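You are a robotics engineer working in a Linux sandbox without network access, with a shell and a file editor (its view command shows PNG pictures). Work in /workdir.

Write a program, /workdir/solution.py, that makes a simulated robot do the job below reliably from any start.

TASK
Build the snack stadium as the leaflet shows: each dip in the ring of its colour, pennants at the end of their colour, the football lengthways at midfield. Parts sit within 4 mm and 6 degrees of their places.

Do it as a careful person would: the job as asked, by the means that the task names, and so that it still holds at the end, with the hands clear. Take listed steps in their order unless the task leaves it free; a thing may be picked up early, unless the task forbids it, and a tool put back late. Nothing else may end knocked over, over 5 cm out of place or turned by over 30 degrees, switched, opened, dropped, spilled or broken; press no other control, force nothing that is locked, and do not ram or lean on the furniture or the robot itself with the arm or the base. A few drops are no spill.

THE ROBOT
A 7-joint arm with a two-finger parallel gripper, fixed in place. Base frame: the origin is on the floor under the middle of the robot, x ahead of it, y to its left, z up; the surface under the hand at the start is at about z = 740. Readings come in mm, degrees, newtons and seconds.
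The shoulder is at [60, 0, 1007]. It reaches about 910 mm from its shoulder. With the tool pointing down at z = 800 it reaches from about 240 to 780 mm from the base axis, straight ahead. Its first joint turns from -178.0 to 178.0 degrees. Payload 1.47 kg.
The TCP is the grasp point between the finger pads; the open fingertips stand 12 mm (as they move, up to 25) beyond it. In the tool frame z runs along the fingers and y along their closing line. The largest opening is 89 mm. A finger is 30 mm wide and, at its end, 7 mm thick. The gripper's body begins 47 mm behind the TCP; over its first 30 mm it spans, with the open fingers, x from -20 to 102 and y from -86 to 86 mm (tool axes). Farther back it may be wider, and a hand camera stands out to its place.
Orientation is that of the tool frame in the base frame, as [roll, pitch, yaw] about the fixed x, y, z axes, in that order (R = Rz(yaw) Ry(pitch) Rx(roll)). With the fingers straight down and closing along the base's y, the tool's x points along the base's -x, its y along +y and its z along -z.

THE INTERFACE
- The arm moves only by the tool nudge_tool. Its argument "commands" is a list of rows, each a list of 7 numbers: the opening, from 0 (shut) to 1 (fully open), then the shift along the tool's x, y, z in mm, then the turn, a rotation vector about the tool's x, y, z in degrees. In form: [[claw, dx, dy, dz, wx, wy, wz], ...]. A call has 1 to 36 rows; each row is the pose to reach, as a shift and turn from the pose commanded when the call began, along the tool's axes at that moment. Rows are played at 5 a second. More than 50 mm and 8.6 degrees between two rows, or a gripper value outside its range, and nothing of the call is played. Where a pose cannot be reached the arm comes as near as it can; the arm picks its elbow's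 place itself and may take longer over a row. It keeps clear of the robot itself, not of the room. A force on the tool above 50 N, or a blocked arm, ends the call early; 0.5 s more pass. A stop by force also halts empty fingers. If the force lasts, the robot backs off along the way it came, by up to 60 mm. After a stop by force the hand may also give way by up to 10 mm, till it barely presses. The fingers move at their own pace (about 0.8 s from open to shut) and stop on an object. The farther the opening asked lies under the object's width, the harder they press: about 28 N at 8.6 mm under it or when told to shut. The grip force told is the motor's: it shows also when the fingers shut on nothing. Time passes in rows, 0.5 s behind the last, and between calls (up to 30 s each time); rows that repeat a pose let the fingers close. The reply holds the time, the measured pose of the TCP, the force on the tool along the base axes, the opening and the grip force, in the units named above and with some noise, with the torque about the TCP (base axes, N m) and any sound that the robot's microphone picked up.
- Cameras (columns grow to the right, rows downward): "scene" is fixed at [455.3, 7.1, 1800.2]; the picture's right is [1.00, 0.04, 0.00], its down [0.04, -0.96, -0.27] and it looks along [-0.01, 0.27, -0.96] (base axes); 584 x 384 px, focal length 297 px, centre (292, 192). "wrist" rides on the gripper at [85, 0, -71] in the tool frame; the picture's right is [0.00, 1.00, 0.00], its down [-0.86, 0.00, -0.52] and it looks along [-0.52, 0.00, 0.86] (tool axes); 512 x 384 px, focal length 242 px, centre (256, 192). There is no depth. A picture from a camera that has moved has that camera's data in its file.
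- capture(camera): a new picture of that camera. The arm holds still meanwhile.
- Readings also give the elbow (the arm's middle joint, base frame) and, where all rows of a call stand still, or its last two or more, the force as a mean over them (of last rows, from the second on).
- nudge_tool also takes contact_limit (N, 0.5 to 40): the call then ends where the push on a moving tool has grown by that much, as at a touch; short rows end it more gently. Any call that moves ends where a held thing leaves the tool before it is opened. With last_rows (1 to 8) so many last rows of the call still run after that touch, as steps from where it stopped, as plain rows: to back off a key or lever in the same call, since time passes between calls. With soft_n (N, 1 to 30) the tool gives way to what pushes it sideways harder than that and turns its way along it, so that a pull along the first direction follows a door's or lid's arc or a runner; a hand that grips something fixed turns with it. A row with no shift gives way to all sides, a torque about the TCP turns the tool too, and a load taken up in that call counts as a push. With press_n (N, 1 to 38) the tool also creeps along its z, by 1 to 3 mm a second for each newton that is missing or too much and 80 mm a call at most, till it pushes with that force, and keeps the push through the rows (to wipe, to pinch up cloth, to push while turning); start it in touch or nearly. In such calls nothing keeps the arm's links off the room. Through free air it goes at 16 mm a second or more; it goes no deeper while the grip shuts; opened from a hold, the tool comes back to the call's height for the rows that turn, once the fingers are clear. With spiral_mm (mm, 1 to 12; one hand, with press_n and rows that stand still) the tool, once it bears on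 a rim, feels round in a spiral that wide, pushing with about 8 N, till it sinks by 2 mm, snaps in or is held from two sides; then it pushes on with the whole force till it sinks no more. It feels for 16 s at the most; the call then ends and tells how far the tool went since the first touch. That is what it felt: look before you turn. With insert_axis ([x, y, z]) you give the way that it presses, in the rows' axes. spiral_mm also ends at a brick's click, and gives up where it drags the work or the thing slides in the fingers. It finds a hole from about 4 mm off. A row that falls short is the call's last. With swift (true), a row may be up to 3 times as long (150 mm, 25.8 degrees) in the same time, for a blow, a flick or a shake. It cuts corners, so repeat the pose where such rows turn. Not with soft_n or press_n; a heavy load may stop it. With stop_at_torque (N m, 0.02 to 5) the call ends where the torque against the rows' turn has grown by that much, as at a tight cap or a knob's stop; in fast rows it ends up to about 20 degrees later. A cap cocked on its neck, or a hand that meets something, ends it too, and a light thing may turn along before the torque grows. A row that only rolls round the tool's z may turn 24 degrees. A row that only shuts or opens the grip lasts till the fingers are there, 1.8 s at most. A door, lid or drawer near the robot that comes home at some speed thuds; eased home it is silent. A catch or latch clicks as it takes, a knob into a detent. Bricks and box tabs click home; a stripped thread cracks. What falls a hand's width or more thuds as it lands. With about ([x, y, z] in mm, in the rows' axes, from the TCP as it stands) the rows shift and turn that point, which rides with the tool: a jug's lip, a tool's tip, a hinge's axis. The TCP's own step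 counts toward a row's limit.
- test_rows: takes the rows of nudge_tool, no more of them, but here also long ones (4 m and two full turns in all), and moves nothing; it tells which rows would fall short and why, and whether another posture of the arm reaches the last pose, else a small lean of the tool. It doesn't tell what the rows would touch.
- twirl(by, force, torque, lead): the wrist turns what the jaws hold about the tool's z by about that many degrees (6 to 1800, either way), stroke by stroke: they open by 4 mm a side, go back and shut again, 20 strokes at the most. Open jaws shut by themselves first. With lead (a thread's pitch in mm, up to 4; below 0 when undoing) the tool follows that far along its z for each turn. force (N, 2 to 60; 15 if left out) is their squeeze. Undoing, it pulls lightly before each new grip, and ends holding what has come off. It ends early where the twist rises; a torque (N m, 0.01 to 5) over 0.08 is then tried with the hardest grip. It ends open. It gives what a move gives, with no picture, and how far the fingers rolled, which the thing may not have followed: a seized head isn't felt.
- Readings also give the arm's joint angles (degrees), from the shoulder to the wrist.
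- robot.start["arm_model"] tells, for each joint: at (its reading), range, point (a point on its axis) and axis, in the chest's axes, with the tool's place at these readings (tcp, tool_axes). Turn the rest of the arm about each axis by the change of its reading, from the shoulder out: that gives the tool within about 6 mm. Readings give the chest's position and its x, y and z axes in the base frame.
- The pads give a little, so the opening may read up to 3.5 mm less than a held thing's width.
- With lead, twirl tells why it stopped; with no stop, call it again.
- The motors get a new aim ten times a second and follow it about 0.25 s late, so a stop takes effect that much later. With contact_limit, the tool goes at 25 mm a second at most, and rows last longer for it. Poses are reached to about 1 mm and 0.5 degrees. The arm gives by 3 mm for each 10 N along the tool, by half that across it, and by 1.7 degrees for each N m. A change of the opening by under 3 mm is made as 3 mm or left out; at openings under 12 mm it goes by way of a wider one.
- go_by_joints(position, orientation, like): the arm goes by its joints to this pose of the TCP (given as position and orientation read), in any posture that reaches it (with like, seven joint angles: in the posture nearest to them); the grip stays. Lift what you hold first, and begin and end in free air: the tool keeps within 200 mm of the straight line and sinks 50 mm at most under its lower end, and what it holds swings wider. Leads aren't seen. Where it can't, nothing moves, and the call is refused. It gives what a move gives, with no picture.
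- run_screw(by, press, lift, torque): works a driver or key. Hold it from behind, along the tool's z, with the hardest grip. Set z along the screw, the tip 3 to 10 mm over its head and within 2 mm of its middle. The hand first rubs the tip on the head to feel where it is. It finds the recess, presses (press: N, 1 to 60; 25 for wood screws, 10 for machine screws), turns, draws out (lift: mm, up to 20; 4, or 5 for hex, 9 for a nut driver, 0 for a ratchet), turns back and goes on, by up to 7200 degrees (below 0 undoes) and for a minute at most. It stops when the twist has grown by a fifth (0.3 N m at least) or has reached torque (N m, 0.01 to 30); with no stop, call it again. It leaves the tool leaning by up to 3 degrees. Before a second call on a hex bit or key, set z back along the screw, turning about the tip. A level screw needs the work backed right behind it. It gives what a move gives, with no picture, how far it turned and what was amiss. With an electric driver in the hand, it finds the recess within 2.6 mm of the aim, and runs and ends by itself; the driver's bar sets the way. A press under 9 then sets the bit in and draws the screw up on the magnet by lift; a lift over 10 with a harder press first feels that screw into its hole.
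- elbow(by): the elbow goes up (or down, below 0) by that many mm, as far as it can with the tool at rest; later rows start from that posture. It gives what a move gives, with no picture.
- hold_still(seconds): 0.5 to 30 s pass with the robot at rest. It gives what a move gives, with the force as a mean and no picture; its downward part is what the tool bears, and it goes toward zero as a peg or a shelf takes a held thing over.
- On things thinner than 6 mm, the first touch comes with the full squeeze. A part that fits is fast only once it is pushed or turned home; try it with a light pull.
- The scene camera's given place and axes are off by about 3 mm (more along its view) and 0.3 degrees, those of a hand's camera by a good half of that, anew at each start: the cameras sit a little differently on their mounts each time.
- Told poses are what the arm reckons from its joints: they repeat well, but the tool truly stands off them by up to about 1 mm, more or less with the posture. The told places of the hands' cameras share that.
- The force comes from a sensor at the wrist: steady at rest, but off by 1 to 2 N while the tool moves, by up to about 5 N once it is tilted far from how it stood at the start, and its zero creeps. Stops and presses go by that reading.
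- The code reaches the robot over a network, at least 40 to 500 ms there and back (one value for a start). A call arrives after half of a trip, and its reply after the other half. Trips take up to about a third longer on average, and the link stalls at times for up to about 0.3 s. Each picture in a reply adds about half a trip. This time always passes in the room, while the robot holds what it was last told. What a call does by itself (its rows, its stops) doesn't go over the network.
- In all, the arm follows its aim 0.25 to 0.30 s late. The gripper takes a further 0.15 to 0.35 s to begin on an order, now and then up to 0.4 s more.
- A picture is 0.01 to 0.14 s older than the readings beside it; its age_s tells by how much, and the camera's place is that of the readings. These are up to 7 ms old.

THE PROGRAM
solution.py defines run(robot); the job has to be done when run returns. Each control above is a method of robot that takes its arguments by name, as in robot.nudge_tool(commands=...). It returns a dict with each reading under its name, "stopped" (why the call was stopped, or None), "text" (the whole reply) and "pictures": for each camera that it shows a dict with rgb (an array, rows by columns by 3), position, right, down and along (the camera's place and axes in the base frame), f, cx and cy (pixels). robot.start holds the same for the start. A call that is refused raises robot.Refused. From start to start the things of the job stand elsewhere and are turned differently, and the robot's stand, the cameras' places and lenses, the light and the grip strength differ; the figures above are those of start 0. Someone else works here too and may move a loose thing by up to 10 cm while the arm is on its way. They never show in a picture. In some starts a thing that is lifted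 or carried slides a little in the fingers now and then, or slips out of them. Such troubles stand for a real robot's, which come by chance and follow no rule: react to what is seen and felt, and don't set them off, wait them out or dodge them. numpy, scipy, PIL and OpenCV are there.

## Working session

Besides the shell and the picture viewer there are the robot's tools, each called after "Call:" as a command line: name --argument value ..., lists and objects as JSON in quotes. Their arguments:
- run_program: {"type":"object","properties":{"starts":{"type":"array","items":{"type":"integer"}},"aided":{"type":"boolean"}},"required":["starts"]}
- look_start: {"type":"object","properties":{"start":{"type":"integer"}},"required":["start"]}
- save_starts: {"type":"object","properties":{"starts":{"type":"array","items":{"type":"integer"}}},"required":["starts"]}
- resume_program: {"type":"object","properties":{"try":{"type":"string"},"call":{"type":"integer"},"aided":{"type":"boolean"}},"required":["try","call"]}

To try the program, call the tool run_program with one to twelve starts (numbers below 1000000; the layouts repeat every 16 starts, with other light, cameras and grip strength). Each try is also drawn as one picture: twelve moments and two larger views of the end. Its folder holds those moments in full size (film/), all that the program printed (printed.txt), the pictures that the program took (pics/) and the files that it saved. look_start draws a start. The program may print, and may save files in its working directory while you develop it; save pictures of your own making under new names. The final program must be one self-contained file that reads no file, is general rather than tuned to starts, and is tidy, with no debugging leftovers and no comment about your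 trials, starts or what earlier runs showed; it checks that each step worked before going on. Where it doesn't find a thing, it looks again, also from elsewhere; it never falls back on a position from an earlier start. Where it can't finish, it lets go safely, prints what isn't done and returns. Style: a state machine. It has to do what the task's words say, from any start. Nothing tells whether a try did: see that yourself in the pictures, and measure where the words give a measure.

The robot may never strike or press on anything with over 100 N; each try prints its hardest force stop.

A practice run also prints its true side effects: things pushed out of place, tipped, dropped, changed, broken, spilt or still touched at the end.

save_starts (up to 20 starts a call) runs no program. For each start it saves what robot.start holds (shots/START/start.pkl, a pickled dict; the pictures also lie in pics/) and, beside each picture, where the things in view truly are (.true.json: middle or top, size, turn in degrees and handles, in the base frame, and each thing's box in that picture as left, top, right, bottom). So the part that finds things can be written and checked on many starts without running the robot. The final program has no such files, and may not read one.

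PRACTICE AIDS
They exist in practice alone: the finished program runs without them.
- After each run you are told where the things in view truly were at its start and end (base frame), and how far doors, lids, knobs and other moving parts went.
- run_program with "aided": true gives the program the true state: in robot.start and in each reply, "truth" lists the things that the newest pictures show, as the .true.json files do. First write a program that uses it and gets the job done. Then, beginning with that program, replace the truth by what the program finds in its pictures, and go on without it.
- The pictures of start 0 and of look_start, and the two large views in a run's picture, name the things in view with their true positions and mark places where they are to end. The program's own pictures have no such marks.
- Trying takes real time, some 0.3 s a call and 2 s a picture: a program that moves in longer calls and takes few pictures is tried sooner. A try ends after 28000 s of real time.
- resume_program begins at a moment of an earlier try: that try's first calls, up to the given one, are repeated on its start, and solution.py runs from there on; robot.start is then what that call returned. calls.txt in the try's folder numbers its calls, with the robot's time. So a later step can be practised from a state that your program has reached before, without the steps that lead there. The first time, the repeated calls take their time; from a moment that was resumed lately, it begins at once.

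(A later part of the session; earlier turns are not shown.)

View /workdir/tmp/o.png

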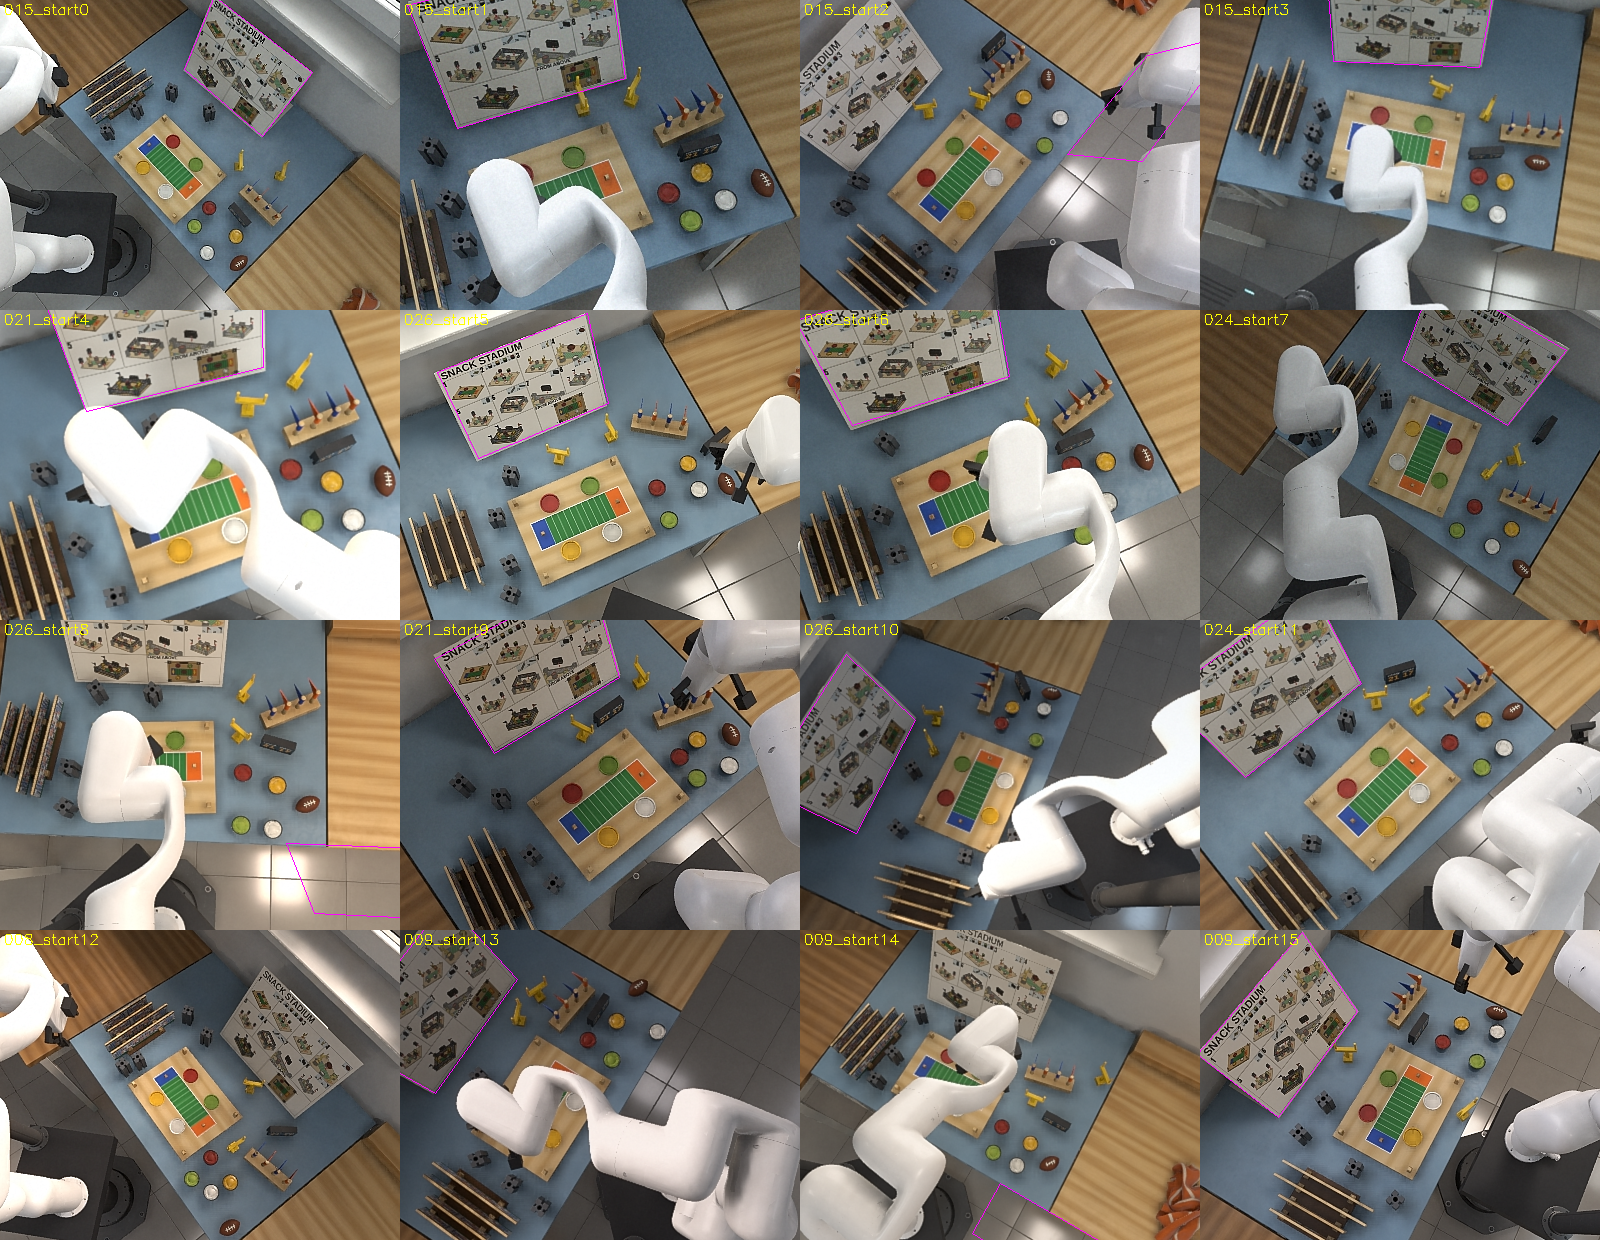

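```bash
cd /workdir && wc -l src/*.py && cat src/_head.py src/a_geometry.py src/b_shapes.py
```

```text
    12 src/_head.py
    74 src/a_geometry.py
   326 src/b_shapes.py
   288 src/c_vision.py
   131 src/d_parts.py
   111 src/e_hunt.py
   204 src/e_world.py
   146 src/f_arm.py
   147 src/g_plan.py
   570 src/h_job.py
  2009 total
"""Builds the snack stadium of the leaflet."""

from dataclasses import dataclass, field
from enum import Enum, auto
from functools import cached_property, lru_cache
from itertools import chain, islice, product

import cv2
import numpy as np
from scipy.optimize import least_squares
from scipy.spatial import ConvexHull
from scipy.spatial.transform import Rotation
# ---------------------------------------------------------------- geometry

UP = np.array([0.0, 0.0, 1.0])
inv = np.linalg.inv
norm = np.linalg.norm


def pose(position=(0, 0, 0), rotation=np.eye(3)):
    T = np.eye(4)
    T[:3, :3], T[:3, 3] = rotation, position
    return T


def shift(x, y, z):
    return pose((x, y, z))


def turn(axis, degrees):
    return pose(rotation=Rotation.from_euler(axis, degrees, degrees=True).as_matrix())


def flat(x, y, z, yaw):
    return shift(x, y, z) @ turn("z", yaw)


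def raised(T, mm):
    return shift(0, 0, mm) @ T


def twist(step):
    """The pose of six numbers: a shift in mm and a rotation vector in degrees."""
    return pose(step[:3], Rotation.from_rotvec(step[3:], degrees=True).as_matrix())


def twists(steps):
    poses = np.tile(np.eye(4), (len(steps), 1, 1))
    poses[:, :3, :3], poses[:, :3, 3] = Rotation.from_rotvec(steps[:, 3:], degrees=True).as_matrix(), steps[:, :3]
    return poses


def untwist(T):
    return np.r_[T[:3, 3], Rotation.from_matrix(T[:3, :3]).as_rotvec(degrees=True)]


def apply(T, points):
    return np.asarray(points, float) @ T[:3, :3].T + T[:3, 3]


def unit(v):
    return v / np.maximum(norm(v, axis=-1, keepdims=True), 1e-9)


def wrap(degrees):
    return (degrees + 180) % 360 - 180


def bearing(v):
    return np.degrees(np.arctan2(v[1], v[0]))


def swing(a, b):
    """The smallest turn that takes direction a to direction b."""
    axis = np.cross(a, b)
    return twist(np.r_[0, 0, 0, unit(axis) * np.degrees(np.arctan2(norm(axis), a @ b))])


def about(point, T):
    return shift(*point) @ T @ shift(*-np.asarray(point, float))


def gap(A, B):
    """Distance in mm and angle in degrees between two poses."""
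    step = untwist(inv(A) @ B)
    return norm(step[:3]), norm(step[3:])
# ---------------------------------------------------------------- shapes

def rectangle(hx, hy, z, x=0, y=0):
    return np.array([(x + a * hx, y + b * hy, z) for a, b in ((1, 1), (-1, 1), (-1, -1), (1, -1))], float)


def circle(r, z, x=0, y=0, n=16):
    a = np.arange(n) * 2 * np.pi / n
    return np.c_[x + r * np.cos(a), y + r * np.sin(a), np.full(n, z)]


def lattice(*axes):
    return np.stack(np.meshgrid(*axes, indexing="ij"), -1).reshape(-1, len(axes)).astype(float)


def span(low, high, step):
    return np.linspace(low, high, int(np.ceil((high - low) / step)) + 1)


class Shape:
    """A rigid thing in its own frame: edges to look for, convex solids, and spots of known paint."""

    def __init__(self, spacing=2.5, **coats):
        """Coats name the paints of its surface, each with the height where it begins."""
        self.spacing, self.coats = spacing, coats
        self.points = self.directions = self.corners = np.zeros((0, 3))
        self.lathes, self.fillings, self.solids, self.spots, self.marks = [], [], [], [], []

    def edges(self, points, directions):
        self.points = np.r_[self.points, points]
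        self.directions = np.r_[self.directions, unit(np.broadcast_to(directions, points.shape))]

    def line(self, a, b):
        length = norm(b - a)
        rim = min(2.0, 0.3 * length)
        self.edges(a + unit(b - a) * span(rim, length - rim, self.spacing)[:, None], b - a)

    def loop(self, corners):
        for a, b in zip(corners, np.roll(corners, -1, 0)):
            self.line(a, b)

    def ring(self, r, z, x=0, y=0):
        points = circle(r, z, x, y, max(12, int(6.3 * r / self.spacing)))
        self.edges(points, np.cross(UP, points - (x, y, z)))

    def solid(self, *corners):
        corners = np.concatenate(corners)
        self.solids.append((corners, np.unique(ConvexHull(corners).equations.round(4), axis=0)))
        self.corners = np.r_[self.corners, corners]

    def cage(self, a, b):
        self.loop(a)
        self.loop(b)
        for p, q in zip(a, b):
            self.line(p, q)

    def box(self, hx, hy, z0, z1, x=0, y=0, edges=True):
        ends = rectangle(hx, hy, z0, x, y), rectangle(hx, hy, z1, x, y)
        self.solid(*ends)
        if edges:
            self.cage(*ends)

    def lathe(self, radii, heights, frame=np.eye(4)):
        """A convex body of revolution about the frame's z; its edges depend on the viewpoint."""
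        z = span(heights[0], heights[-1], self.spacing)
        r = np.interp(z, heights, radii)
        self.lathes.append((frame, (r[1:] + r[:-1]) / 2, (z[1:] + z[:-1]) / 2, np.diff(r) / np.diff(z)))
        self.solid(*(apply(frame, circle(0.97 * a, b, n=12)) for a, b in list(zip(radii, heights))))

    def filling(self, r, z, brim):
        """The edge of what fills a cup, which shows only against the far wall."""
        self.fillings.append((circle(r, z, n=int(6.3 * r / self.spacing)), r, brim))

    def paint(self, name, xs, ys, zs, weight=1.0):
        """Spots that show this paint, or with a negative weight spots that must not."""
        self.spots.append((name, lattice(xs, ys, zs), weight))

    def mark(self, normal, light, dark, hue=(0.3, 0.4, 0.3)):
        """Spots on one face that are light and dark in this hue; they tell apart poses with the same outline."""
        self.marks.append((np.array(normal, float), hue, light, dark))

    @cached_property
    def middle(self):
        return shift(0, 0, self.corners[:, 2].max() / 2)

    @cached_property
    def skin(self):
        """Points all over the solids' faces."""
        points = []
        for corners, _ in self.solids:
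            for a, b, c in corners[ConvexHull(corners).simplices]:
                n = int(max(norm(b - a), norm(c - a), norm(c - b)) / 6) + 1
                u, v = lattice(range(n + 1), range(n + 1)).T / n
                points.append((a + np.outer(u, b - a) + np.outer(v, c - a))[u + v < 1.001])
        points = np.concatenate(points)
        return points[np.unique(np.round(points / 3), axis=0, return_index=True)[1]]

    @cached_property
    def rests(self):
        """The turns in which it can lie on a level top, and how likely each is."""
        hull, centre = ConvexHull(self.corners), self.skin.mean(0)
        planes, face = np.unique(hull.equations.round(2), axis=0, return_inverse=True)
        a, b, c = self.corners[hull.simplices].transpose(1, 0, 2)
        normals = unit(planes[:, :3])
        feet = centre + normals * ((self.corners - centre) @ normals.T).max(0)[:, None]
        stable = (feet @ hull.equations[:, :3].T + hull.equations[:, 3]).max(1) < 0.5
        weights = np.sqrt(np.bincount(face.ravel(), norm(np.cross(b - a, c - a), axis=1)))[stable]
        return np.array([swing(normal + 1e-6, -UP) for normal in normals[stable]]), weights / weights.sum()

    def unlike(self, A, B):
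        """How far the thing sticks out of itself between two poses, or its ends are apart."""
        step = inv(A) @ B
        return max(-self.depth(apply(step, self.corners)).min(), norm(step[:3, 2] - UP) * self.middle[2, 3])

    def depth(self, points):
        """How deep each point lies inside the solids; below 0 outside."""
        return np.max([-(points @ planes[:, :3].T + planes[:, 3]).max(1) for _, planes in self.solids], 0)

    def outline(self, eye):
        """Edge points and their directions for an eye given in the thing's frame."""
        points, directions = [self.points], [self.directions]
        for frame, r, z, slope in self.lathes:
            e = apply(inv(frame), eye)
            cosine = (r + slope * (e[2] - z)) / max(np.hypot(e[0], e[1]), 1e-6)
            keep = abs(cosine) < 1
            for side in (1, -1):
                a = np.arctan2(e[1], e[0]) + side * np.arccos(cosine[keep])
                p = np.c_[r[keep] * np.cos(a), r[keep] * np.sin(a), z[keep]]
                points.append(apply(frame, p))
                directions.append(unit(np.cross(np.c_[np.cos(a), np.sin(a), -slope[keep]], e - p)) @ frame[:3, :3].T)
        for edge, r, brim in self.fillings:
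            seen = edge + (eye - edge) * (brim - edge[0, 2]) / max(eye[2] - edge[0, 2], 10)
            keep = norm(seen[:, :2], axis=1) < r
            points.append(seen[keep])
            directions.append(unit(np.cross(UP, edge[keep])))
        return np.concatenate(points), np.concatenate(directions)


DECK = 12.0
RINGS = {"red": (-62, 74), "green": (62, 74), "yellow": (-62, -74), "white": (62, -74)}
CORNERS = [(-150, 110), (150, 110), (150, -110), (-150, -110)]
GOAL_PEGS = [(-113, 0), (113, 0)]
TOWER_HEIGHT, WALL_HEIGHT, FOOTBALL_AXIS = 75.0, 58.0, 17.9


def board_shape():
    s = Shape(4)
    s.box(169.4, 129.5, 0, DECK - 0.3, edges=False)
    s.loop(rectangle(169.4, 129.5, DECK - 0.3))
    s.loop(rectangle(132.5, 39.4, DECK + 0.55))
    for colour, (x, y) in RINGS.items():
        s.solid(circle(27.5, DECK, x, y), circle(27.5, DECK + 6, x, y))
        s.paint(colour, span(x - 12, x + 12, 8), span(y - 12, y + 12, 8), [DECK], 0.5)
    for places, half, top, height in ((CORNERS, 6.05, 4.25, 30.3), (GOAL_PEGS, 5.05, 3.2, 12.4)):
        for x, y in places:
            foot, neck, head = (rectangle(w, w, DECK + z, x, y) for w, z in ((half, 0), (half, height - 3.2), (top, height)))
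            s.solid(foot, neck, head)
            s.cage(foot, neck)
    s.paint("grass", span(-83, 83, 18.5), span(-30, 30, 10), [DECK])
    s.paint("blue", [-125, -100], span(-30, 30, 6), [DECK])
    s.paint("orange", [125, 100], span(-30, 30, 6), [DECK])
    s.paint("wood", span(-120, 120, 10), [-116, 116], [DECK])
    return s


def dip_shape(colour):
    s = Shape(slate=0, **{colour: 35})
    s.lathe([22.2, 23.6], [2, 30])
    s.solid(circle(24.6, 31), circle(24.6, 35.4))
    s.ring(21.25, 0.8)
    s.ring(25, 35.5)
    s.ring(22.65, 35.5)
    s.filling(22.35, 32.9, 35.5)
    s.paint(colour, span(-12, 12, 4), span(-12, 12, 4), [35.5])
    return s


def goal_shape():
    s = Shape(yellow=0)
    s.box(13.9, 13.9, 0, 17)
    s.box(4.4, 4.4, 17, 60)
    s.box(5.9, 31.9, 60, 70)
    for y in (-29.25, 29.25):
        s.lathe([2.9, 2.9], [70, 103.2], shift(0, y, 0))
        s.ring(2.9, 103.2, 0, y)
    s.paint("yellow", [-3, 0, 3], span(-28, 28, 3), [70])
    s.paint("yellow", [-11, 11], span(-11, 11, 3), [17], 0.5)
    return s


def football_shape():
    s = Shape(brown=0)
    t = np.sin(np.linspace(-1.4, 1.4, 11))
    s.lathe(21.7 * (1 - abs(t) ** 2.23) ** 0.73, 35.45 * t, shift(0, 0, FOOTBALL_AXIS) @ turn("y", 90))
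    s.paint("brown", span(-16, 16, 4), [-14, -11, 11, 14], [30], 0.6)
    s.paint("brown", [-27, -24, 24, 27], [-3, 0, 3], [28], 0.4)
    s.mark(UP, lattice(span(-10, 10, 2), [0], [39]), lattice(span(-10, 10, 4), [-11, 11], [36]))
    return s


def tower_shape():
    def section(half, slot, z):
        side = [(half, -half, z), (half, -slot, z), (11, -slot, z), (11, slot, z), (half, slot, z)]
        return np.concatenate([apply(turn("z", a), side) for a in (0, 90, 180, 270)])

    s = Shape(slate=0)
    s.loop(section(17.35, 3.5, 0))
    s.loop(section(17.95, 3.5, TOWER_HEIGHT))
    for foot, top in zip(section(17.7, 3.9, 0), section(17.7, 3.9, TOWER_HEIGHT)):
        s.line(foot, top)
    s.ring(6.3, TOWER_HEIGHT)
    s.loop(rectangle(6.5, 6.5, 0))
    s.box(10.95, 10.95, 0.3, TOWER_HEIGHT, edges=False)
    for x, y in lattice([-10.63, 10.63], [-10.63, 10.63]):
        s.box(6.67, 6.67, 0.3, TOWER_HEIGHT, x, y, edges=False)
    s.paint("slate", [-15, -11, -8, 8, 11, 15], [-15, -11, -8, 8, 11, 15], [TOWER_HEIGHT])
    s.mark(-UP, circle(7.6, 0, n=4), rectangle(5.4, 5.4, 0))
    s.mark(UP, rectangle(5.4, 5.4, TOWER_HEIGHT), circle(5.6, TOWER_HEIGHT, n=4))
    return s


def wall_shape(half):
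    s = Shape(grass=0, crowd=9, black=51, wood=57)
    s.box(half, 3, 0.3, WALL_HEIGHT - 0.3)
    s.paint("wood", span(3 - half, half - 3, 2), [0], [WALL_HEIGHT])
    s.paint("wood", np.r_[span(-half - 20, -half - 3, 2), span(half + 3, half + 20, 2)], [0], [WALL_HEIGHT], -0.5)
    for side in (1, -1):
        s.mark((0, side, 0), *(lattice(span(-90, 90, 10), [3 * side], [z]) for z in (5, 53)), hue=(-1, 2, -1))
    return s


def scoreboard_shape():
    s = Shape(black=0)
    section = np.array([(0, 10.7, 0), (0, 10.7, 54), (0, -10.7, 54), (0, -10.7, 0),
                        (0, -3.6, 0), (0, -3.6, 13.6), (0, 3.6, 13.6), (0, 3.6, 0)])
    s.cage(section - (44.6, 0, 0), section + (44.6, 0, 0))
    s.box(44.6, 10.7, 13.6, 54, edges=False)
    for y in (-7.15, 7.15):
        s.box(44.6, 3.55, 0, 13.6, 0, y, edges=False)
    s.paint("black", span(-40, 40, 4), span(-7, 7, 3.5), [54])
    for side in (1, -1):
        s.mark((0, side, 0), *(lattice(span(-38, 38, 2), [10.7 * side], [z]) for z in (45, 9)))
    return s


def pennant_shape(colour):
    """The flag points along x."""
    s = Shape(2, wood=0, **{colour: 55})
    s.lathe([5.85, 5.85], [1, 54.6])
    s.lathe([6.05, 6.05], [54.6, 86.9])
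    for r, z in ((5.85, 0.5), (6.05, 54.6), (6.05, 86.9), (4.2, 89.6)):
        s.ring(r, z)
    s.solid(circle(5.8, 86.9, n=8), circle(4.2, 89.6, n=8))
    flag = np.array([(6, 0, 56.3), (48.8, 0, 70.2), (6, 0, 84.7)])
    s.solid(flag + (0, 1, 0), flag - (0, 1, 0))
    for y in (-1, 1):
        s.line(flag[0] + (0, y, 0), flag[1] + (0, y, 0))
        s.line(flag[1] + (0, y, 0), flag[2] + (0, y, 0))
    s.paint("wood", [-2, 0, 2], [-2, 0, 2], [89])
    s.paint(colour, span(8, 40, 2), [0], [70])
    s.paint(colour, span(8, 20, 2), [0], [64], 0.5)
    s.paint(colour, span(8, 20, 2), [0], [77], 0.5)
    return s


def holder_shape():
    s = Shape(4)
    s.box(82, 22, 0, 28)
    s.paint("wood", span(-76, 76, 6), [-16, -10, 10, 16], [28])
    s.paint("wood", span(-76, 76, 6), [-34, 34], [28], -0.3)
    s.paint("wood", [-94, 94], span(-16, 16, 4), [28], -0.3)
    return s


def rack_bay_shape():
    """The stretch of the rack that bears one wall."""
    s = Shape()
    s.box(80, 20, 0, 7.5)
    for x, y in lattice([-70, 70], [-8, 8]):
        s.box(7, 3.7, 7.5, 24, x, y)
    return s


def leaflet_shape():
    s = Shape(8)
    sheet = apply(turn("x", 60), rectangle(210, 148.5, 0, 0, 148.5))
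    s.loop(sheet)
    s.solid(sheet, sheet[:2] * (1, 1, 0))
    for up in span(15, 280, 45):
        s.paint("paper", span(-195, 195, 15), [up * 0.5], [up * 0.866])
    for up in span(15, 280, 90):
        s.paint("paper", [-235, 235], [up * 0.5], [up * 0.866], -0.5)
    s.paint("paper", span(-195, 195, 15), [-15], [0], -2)
    return s


def fingertip(opening):
    """How far the fingertips stand beyond the TCP."""
    return np.sqrt(3025 - (opening / 2 - 9) ** 2) - 29.9


def fingers_shape(opening):
    """Fingers and their links in the tool frame."""
    s = Shape(5)
    tip, pad = fingertip(opening), opening / 2
    elbow = np.interp(opening, [12, 89], [58, 86]), np.interp(opening, [12, 50, 89], [-42, -50, -68])
    for side in (1, -1):
        def level(half, y0, y1, z):
            return rectangle(half, (y1 - y0) / 2, z, 0, side * (y0 + y1) / 2)
        s.solid(level(15, pad, pad + 7, tip), level(15, pad, pad + 7, tip - 13))
        s.solid(level(15, pad, pad + 13, tip - 13), level(15, pad, pad + 13, tip - 40))
        s.solid(level(15, pad + 2, pad + 13, tip - 40), level(15, pad + 2, pad + 33, tip - 58), level(15, pad + 2, pad + 33, tip - 68))
        s.solid(level(8, pad + 20, pad + 33, tip - 56), level(8, 30, elbow[0], elbow[1] + 4), level(8, 30, elbow[0], elbow[1] - 15))
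    return s


@lru_cache(None)
def hand_shape(opening):
    """Fingers, body, wrist and camera in the tool frame."""
    s = fingers_shape(opening)
    s.box(21, 50, -78, -47, edges=False)
    s.box(47, 50, -150, -78, -9, edges=False)
    s.box(48, 48, -200, -150, edges=False)
    s.box(17, 14, -98, -65, 91, edges=False)
    s.skin = np.concatenate([s.skin] + [circle(r, z, n=60) for r, z in ((100, -207), (124, -247), (100, -290))])
    return s
```

```bash
cd /workdir && cat src/c_vision.py
```

```text
# ---------------------------------------------------------------- vision

PAINTS = {"red": (138, 52, 44), "green": (122, 141, 62), "yellow": (193, 150, 43), "white": (208, 202, 191),
          "grass": (57, 116, 61), "blue": (50, 78, 147), "orange": (205, 101, 41), "wood": (193, 166, 121),
          "brown": (100, 58, 38), "slate": (87, 89, 89), "black": (57, 55, 54), "paper": (172, 170, 158),
          "crowd": (150, 147, 145)}
QUARTER = np.array([[0, 1], [-1, 0]])


def tint(rgb):
    """Two ratios of colour, which light and shade hardly change, and the brightness."""
    r, g, b = np.log(np.moveaxis(np.asarray(rgb, np.float32), -1, 0).clip(0) + 15)
    return r - g, b - g, (r + g + b) / 3


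def likeness(tints, paint):
    red, blue, light = tint(PAINTS[paint])
    widths = 0.07 + 0.2 * abs(red), 0.07 + 0.3 * abs(blue), 0.45
    return np.exp(-0.5 * sum(((a - b) / w) ** 2 for a, b, w in zip(tints, (red, blue, light), widths)))


def told_camera(shot):
    return pose(shot["position"], Rotation.from_matrix(np.c_[shot["right"], shot["down"], shot["along"]]).as_matrix())


class Picture:
    """A picture of the wrist camera, with where camera and hand were."""

    def __init__(self, shot, camera, tool, opening):
        self.camera, self.tool = camera, tool
        self.lens = np.array([[shot["f"], 0, shot["cx"] - 0.5], [0, shot["f"], shot["cy"] - 0.5], [0, 0, 1]])
        self.image = cv2.GaussianBlur(np.asarray(shot["rgb"], np.float32), (0, 0), 0.6)
        self.fingers = [(fingers_shape(round(opening)), tool)]
        self.clear = np.zeros(self.image.shape[:2], np.float32)
        self.clear[2:366, 2:-2] = 1
        for corners, _ in self.fingers[0][0].solids:
            cv2.fillConvexPoly(self.clear, cv2.convexHull(self.project(apply(tool, corners)).round().astype(np.int32)), 0)
        self.clear = cv2.erode(self.clear, np.ones((5, 5)))

    @property
    def eye(self):
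        return self.camera[:3, 3]

    @cached_property
    def tints(self):
        return tint(self.image)

    def project(self, points):
        q = apply(inv(self.camera), points) @ self.lens.T
        return q[..., :2] / np.maximum(q[..., 2:], 1.0)

    def inside(self, uv):
        return (uv > 4).all(-1) & (uv[..., 0] < self.image.shape[1] - 5) & (uv[..., 1] < 364)

    def plan_view(self, source, corner, cell, size, z):
        """Source, laid onto a level grid at height z; columns run along x and rows along y."""
        grid = np.array([[cell, 0, corner[0]], [0, cell, corner[1]], [0, 0, z], [0, 0, 1]])
        return cv2.warpPerspective(source, self.lens @ inv(self.camera)[:3] @ grid, tuple(size),
                                   flags=cv2.INTER_LINEAR | cv2.WARP_INVERSE_MAP)


def sample(image, uv):
    uv = uv.astype(np.float32)
    return cv2.remap(image, uv[..., 0], uv[..., 1], cv2.INTER_CUBIC, borderMode=cv2.BORDER_REPLICATE)


def hidden(points, eye, bodies, margin):
    """Which points lie behind the solids of the bodies, each grown by margin."""
    result = np.zeros(len(points), bool)
    for shape, at in bodies:
        p, e = apply(inv(at), points), apply(inv(at), eye)
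        low, high = shape.corners.min(0), shape.corners.max(0)
        middle = (low + high) / 2 - e
        near = np.flatnonzero(norm(np.cross(unit(p - e), middle), axis=1) < norm(high - low) / 2 + 3)
        for _, planes in shape.solids if len(near) else ():
            a = p[near] @ planes[:, :3].T + planes[:, 3] - margin
            b = e @ planes[:, :3].T + planes[:, 3] - margin
            t = a / np.where(a == b, 1e-9, a - b)
            result[near] |= np.where(a > b, t, 0).max(1).clip(0) < np.where(a <= b, t, 1).min(1).clip(None, 1)
    return result


def visible_edges(shape, at, picture, others):
    """The thing's edge points that the picture can show: in space, in the picture, and their normals there."""
    points, directions = shape.outline(apply(inv(at), picture.eye))
    points, directions = apply(at, points), directions @ at[:3, :3].T
    uv = picture.project(points)
    along = picture.project(points + 0.1 * directions) - uv
    keep = picture.inside(uv) & (norm(along, axis=1) * norm(points - picture.eye, axis=1) > 0.02 * picture.lens[0, 0])
    keep[keep] = ~hidden(points[keep], picture.eye, [(shape, at)], -0.2)
    keep[keep] = ~hidden(points[keep] + 3 * unit(picture.eye - points[keep]), picture.eye, others + picture.fingers, 0.7)
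    return points[keep], uv[keep], unit(along[keep]) @ QUARTER


def nearest_edges(picture, uv, normals, reach):
    """Offset along each normal to the likeliest edge within reach, and that edge's strength."""
    steps = np.arange(-reach - 1, reach + 1.01, 0.5)
    across = uv[:, None] + normals[:, None] * steps[:, None]
    along = (normals @ QUARTER)[:, None]
    profile = sum(sample(picture.image, across + k * along) for k in (-1, 0, 1)) / 3
    slope = norm(profile[:, 2:] - profile[:, :-2], axis=2)
    peaks = (slope[:, 1:-1] >= slope[:, 2:]) & (slope[:, 1:-1] > slope[:, :-2])
    rank = peaks * np.sqrt(slope[:, 1:-1]) * np.exp(-0.7 * (steps[2:-2] / reach) ** 2)
    best, rows = rank.argmax(1) + 1, np.arange(len(uv))
    a, b, c = (slope[rows, best + k] for k in (-1, 0, 1))
    return steps[best + 1] + 0.25 * (a - c) / np.minimum(a - 2 * b + c, -1e-6), b * peaks.any(1)


@lru_cache(None)
def scatter(x=0, y=0, z=0, pitch=0, yaw=0):
    """A grid of small moves that reaches this far (mm, degrees) each way."""
    steps = [span(-far, far, step) if far else [0] for far, step in ((x, 1), (y, 1), (z, 1), (0, 1), (pitch, 2), (yaw, 2))]
    return np.array([twist(step) for step in lattice(*steps)])


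def seek(shape, start, pictures, moves, others=()):
    """Of the start moved by each of the moves (base frame), the pose whose edges lie best on the pictures'."""
    scores = np.zeros(len(moves))
    for picture in pictures:
        points, _, normals = visible_edges(shape, start, picture, list(others))
        if len(points) >= 25:
            chosen = slice(None, None, len(points) // 150 + 1)
            uv = picture.project(points[chosen] @ moves[:, :3, :3].transpose(0, 2, 1) + moves[:, None, :3, 3])
            across, along = (norm(sample(picture.image, uv + d) - sample(picture.image, uv - d), axis=2)
                             for d in (normals[chosen], normals[chosen] @ QUARTER))
            scores += ((across - along).clip(0) / (across + 15)).mean(1)
    poses = moves @ start
    return poses[np.argmax(scores - 0.001 * norm(poses[:, :3, 3] - start[:3, 3], axis=1))]


@dataclass
class Fit:
    at: np.ndarray
    support: float = 0.0
    count: int = 0


def fit(shape, start, pictures, spread, others=(), frame=None, reaches=(4, 3, 2, 1.5, 1.5), prior=None):
    """Draw the thing's edges onto those in the pictures.

    Spread tells how far (mm and degrees, along and about the frame's axes) it may be from the prior pose.
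    """
    prior = start if prior is None else prior
    frame = prior if frame is None else frame
    stiffness = np.diag(1 / np.square(spread))
    result = Fit(start)
    for reach in reaches:
        rows, offsets, strengths = [], [], []
        for picture in pictures:
            points, uv, normals = visible_edges(shape, result.at, picture, list(others))
            if len(points) == 0:
                continue
            offset, strength = nearest_edges(picture, uv, normals, reach)
            pull = np.stack([((picture.project(points + 0.01 * axis) - uv) * normals).sum(1) * 100 for axis in frame[:3, :3].T], 1)
            rows.append(np.c_[pull, np.radians(np.cross(apply(inv(frame), points), pull))])
            offsets.append(offset)
            strengths.append(strength)
        if sum(map(len, rows)) < 8:
            return Fit(start)
        J, offset, strength = map(np.concatenate, (rows, offsets, strengths))
        so_far = untwist(inv(frame) @ result.at @ inv(prior) @ frame)
        trust = np.clip((strength - 2) / 12, 0, 1)
        step = np.zeros(6)
        for _ in range(6):
            weight = trust / (1 + ((offset - J @ step) / (0.3 * reach)) ** 2) ** 2 / reach ** 2 * 2
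            information = J.T @ (J * weight[:, None])
            step = np.linalg.solve(information + stiffness, J.T @ (weight * offset) - stiffness @ so_far)
        good = (abs(offset - J @ step) < 0.7) * np.clip((strength - 2) / 6, 0, 1)
        result = Fit(frame @ twist(step) @ inv(frame) @ result.at, good.mean(), len(good))
    return result


def calibrate(pictures, fits):
    """How the wrist camera sits off its told place, from views of one thing out of different directions."""
    def misfit(x):
        mount, thing = twist(x[:6]), fits[0].at @ twist(x[6:])
        terms = [x[:6] / [1.5, 1.5, 1.5, 0.15, 0.15, 0.15]]
        for picture, seen in zip(pictures, fits):
            error = untwist(inv(thing) @ picture.camera @ mount @ inv(picture.camera) @ seen.at)
            terms.append(error / [0.3, 0.3, 0.3, 0.07, 0.07, 0.05])
        return np.concatenate(terms)

    best = least_squares(misfit, np.zeros(12), loss="soft_l1", f_scale=2).x
    return twist(best[:6]), fits[0].at @ twist(best[6:])


def paint_match(shape, at, pictures, others=()):
    """How well the thing's painted spots show their paints, from 0 to 1."""
    total = weights = 0.0
    for paint, spots, weight in shape.spots:
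        points, seen = apply(at, spots), []
        for picture in pictures:
            uv = picture.project(points)
            shown = picture.inside(uv) & ~hidden(points + UP, picture.eye, list(others) + picture.fingers, 0.5)
            if shown.any():
                seen.extend(likeness(tint(sample(picture.image, uv[None, shown])), paint)[0])
        if seen:
            total, weights = total + weight * np.mean(seen), weights + max(weight, 0)
    return total / max(weights, 0.1)


def mark_match(shape, at, pictures, others):
    """Above 0 where the thing's marks show as they should, below 0 where they don't; squarer and nearer views count more."""
    total = 0.0
    for picture in pictures:
        for normal, hue, *spots in shape.marks:
            spots = [apply(at, points) for points in spots]
            sight = picture.eye - spots[0].mean(0)
            weight = (max(at[:3, :3] @ normal @ unit(sight), 0) * 250 / norm(sight)) ** 2
            shown = [points[picture.inside(picture.project(points)) & ~hidden(points + 3 * unit(sight), picture.eye, others + picture.fingers, 1)]
                     for points in spots]
            if weight > 0.02 and all(len(part) > 0.6 * len(points) for part, points in zip(shown, spots)):
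                light, dark = (np.mean(np.log(sample(picture.image, picture.project(points)[None]).clip(0) + 15) @ hue) for points in shown)
                total += weight * (light - dark - 0.05)
    return total


def edge_tensor(image):
    """Each pixel's slope of colour: its direction as a doubled angle (two maps) and its squared strength."""
    gx, gy = (cv2.Sobel(image, -1, *order, scale=0.25) for order in ((1, 0), (0, 1)))
    return np.dstack([part @ np.ones(3, np.float32) for part in (gx * gx - gy * gy, 2 * gx * gy, gx * gx + gy * gy)])


class Sweep:
    """Several pictures laid onto level grids: whatever lies at a grid's height looks the same in all of them."""

    def __init__(self, pictures, middle, half, cell):
        self.pictures, self.cell = pictures, cell
        self.corner = np.asarray(middle[:2]) - half
        self.size = np.full(2, int(2 * half / cell) + 1)
        self.levels = {}

    def cover(self, z):
        return [picture.plan_view(picture.clear, self.corner, self.cell, self.size, z) for picture in self.pictures]

    def level(self, z):
        """Edge directions as doubled angles (two maps)."""
        if z not in self.levels:
            edges, cover = np.zeros((*self.size, 2), np.float32), self.cover(z)
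            for picture, weight in zip(self.pictures, cover):
                x, y, width, height = cv2.boundingRect((weight > 0).astype(np.uint8))
                if width:
                    size, window = np.array([width, height]), np.s_[y:y + height, x:x + width]
                    fine = picture.plan_view(picture.image, self.corner + self.cell * np.array([x - 0.25, y - 0.25]), self.cell / 2, 2 * size, z)
                    tensor = cv2.GaussianBlur(cv2.resize(edge_tensor(fine), tuple(size), interpolation=cv2.INTER_AREA), (3, 3), 0.6)
                    edges[window] += tensor[..., :2] * (weight[window] / (tensor[..., 2] + 150))[..., None]
            self.levels[z] = edges / (sum(cover) + 0.2)[..., None]
        return self.levels[z]

    def painted(self, paint, z):
        cover = self.cover(z)
        views = (picture.plan_view(likeness(picture.tints, paint).astype(np.float32), self.corner, self.cell, self.size, z)
                 for picture in self.pictures)
        return sum(view * weight for view, weight in zip(views, cover)) / (sum(cover) + 0.2)

    def correlate(self, source, points, weights):
        cells = np.round(points[:, :2] / self.cell).astype(int)
        radius = abs(cells).max()
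        kernel = np.zeros((2 * radius + 1,) * 2, np.float32)
        np.add.at(kernel, (cells[:, 1] + radius, cells[:, 0] + radius), weights)
        return cv2.filter2D(source.astype(np.float32), -1, kernel, borderType=cv2.BORDER_CONSTANT)

    def candidates(self, shape, rest, period, most):
        """The likeliest poses of a thing that lies as in rest, but anywhere and turned by up to period degrees."""
        points, directions = shape.outline(apply(inv(rest), rest[:3, 3] + 1e4 * UP))
        points, directions = apply(rest, points), directions @ rest[:3, :3].T
        eyes = circle(300, rest[2, 3] + 600, n=5)
        keep = (abs(directions[:, 2]) < 0.3) & (sum(~hidden(points, eye, [(shape, rest)], -1.5) for eye in eyes) >= 4)
        points, doubled = points[keep], 2 * np.arctan2(directions[keep, 1], directions[keep, 0]) + np.pi
        heights = 3 * np.round(points[:, 2] / 3)
        levels, counts = np.unique(heights, return_counts=True)
        levels = levels[counts > 0.25 * counts.max()]
        paints = [(self.painted(paint, 3 * round(apply(rest, spots)[:, 2].mean() / 3)), apply(rest, spots), weight)
                  for paint, spots, weight in shape.spots]
        size = norm(points[:, :2], axis=1).max()
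        yaws = span(0, period, np.degrees(2.5 * self.cell / size))[:-1] if period else [0]
        best, which = np.zeros((2, *self.size), np.float32)
        for yaw in yaws:
            turned, angles = apply(turn("z", yaw), points), doubled + 2 * np.radians(yaw)
            edge = sum(self.correlate(self.level(z)[..., k], turned[heights == z], wave(angles[heights == z]) / np.isin(heights, levels).sum())
                       for z in levels for k, wave in enumerate((np.cos, np.sin)))
            colour = sum(self.correlate(source, apply(turn("z", yaw), spots), weight / len(spots)) for source, spots, weight in paints)
            score = edge.clip(0) * colour.clip(0) / sum(max(weight, 0) for *_, weight in paints)
            best, which = np.maximum(best, score), np.where(score > best, yaw, which)
        rows, columns = np.nonzero((best == cv2.dilate(best, np.ones((9, 9)))) & (best > 0.01))
        order = np.argsort(-best[rows, columns])[:most]
        return [(best[r, c], flat(*self.corner + self.cell * np.array([c, r]), 0, which[r, c]) @ rest)
                for r, c in zip(rows[order], columns[order])]
```

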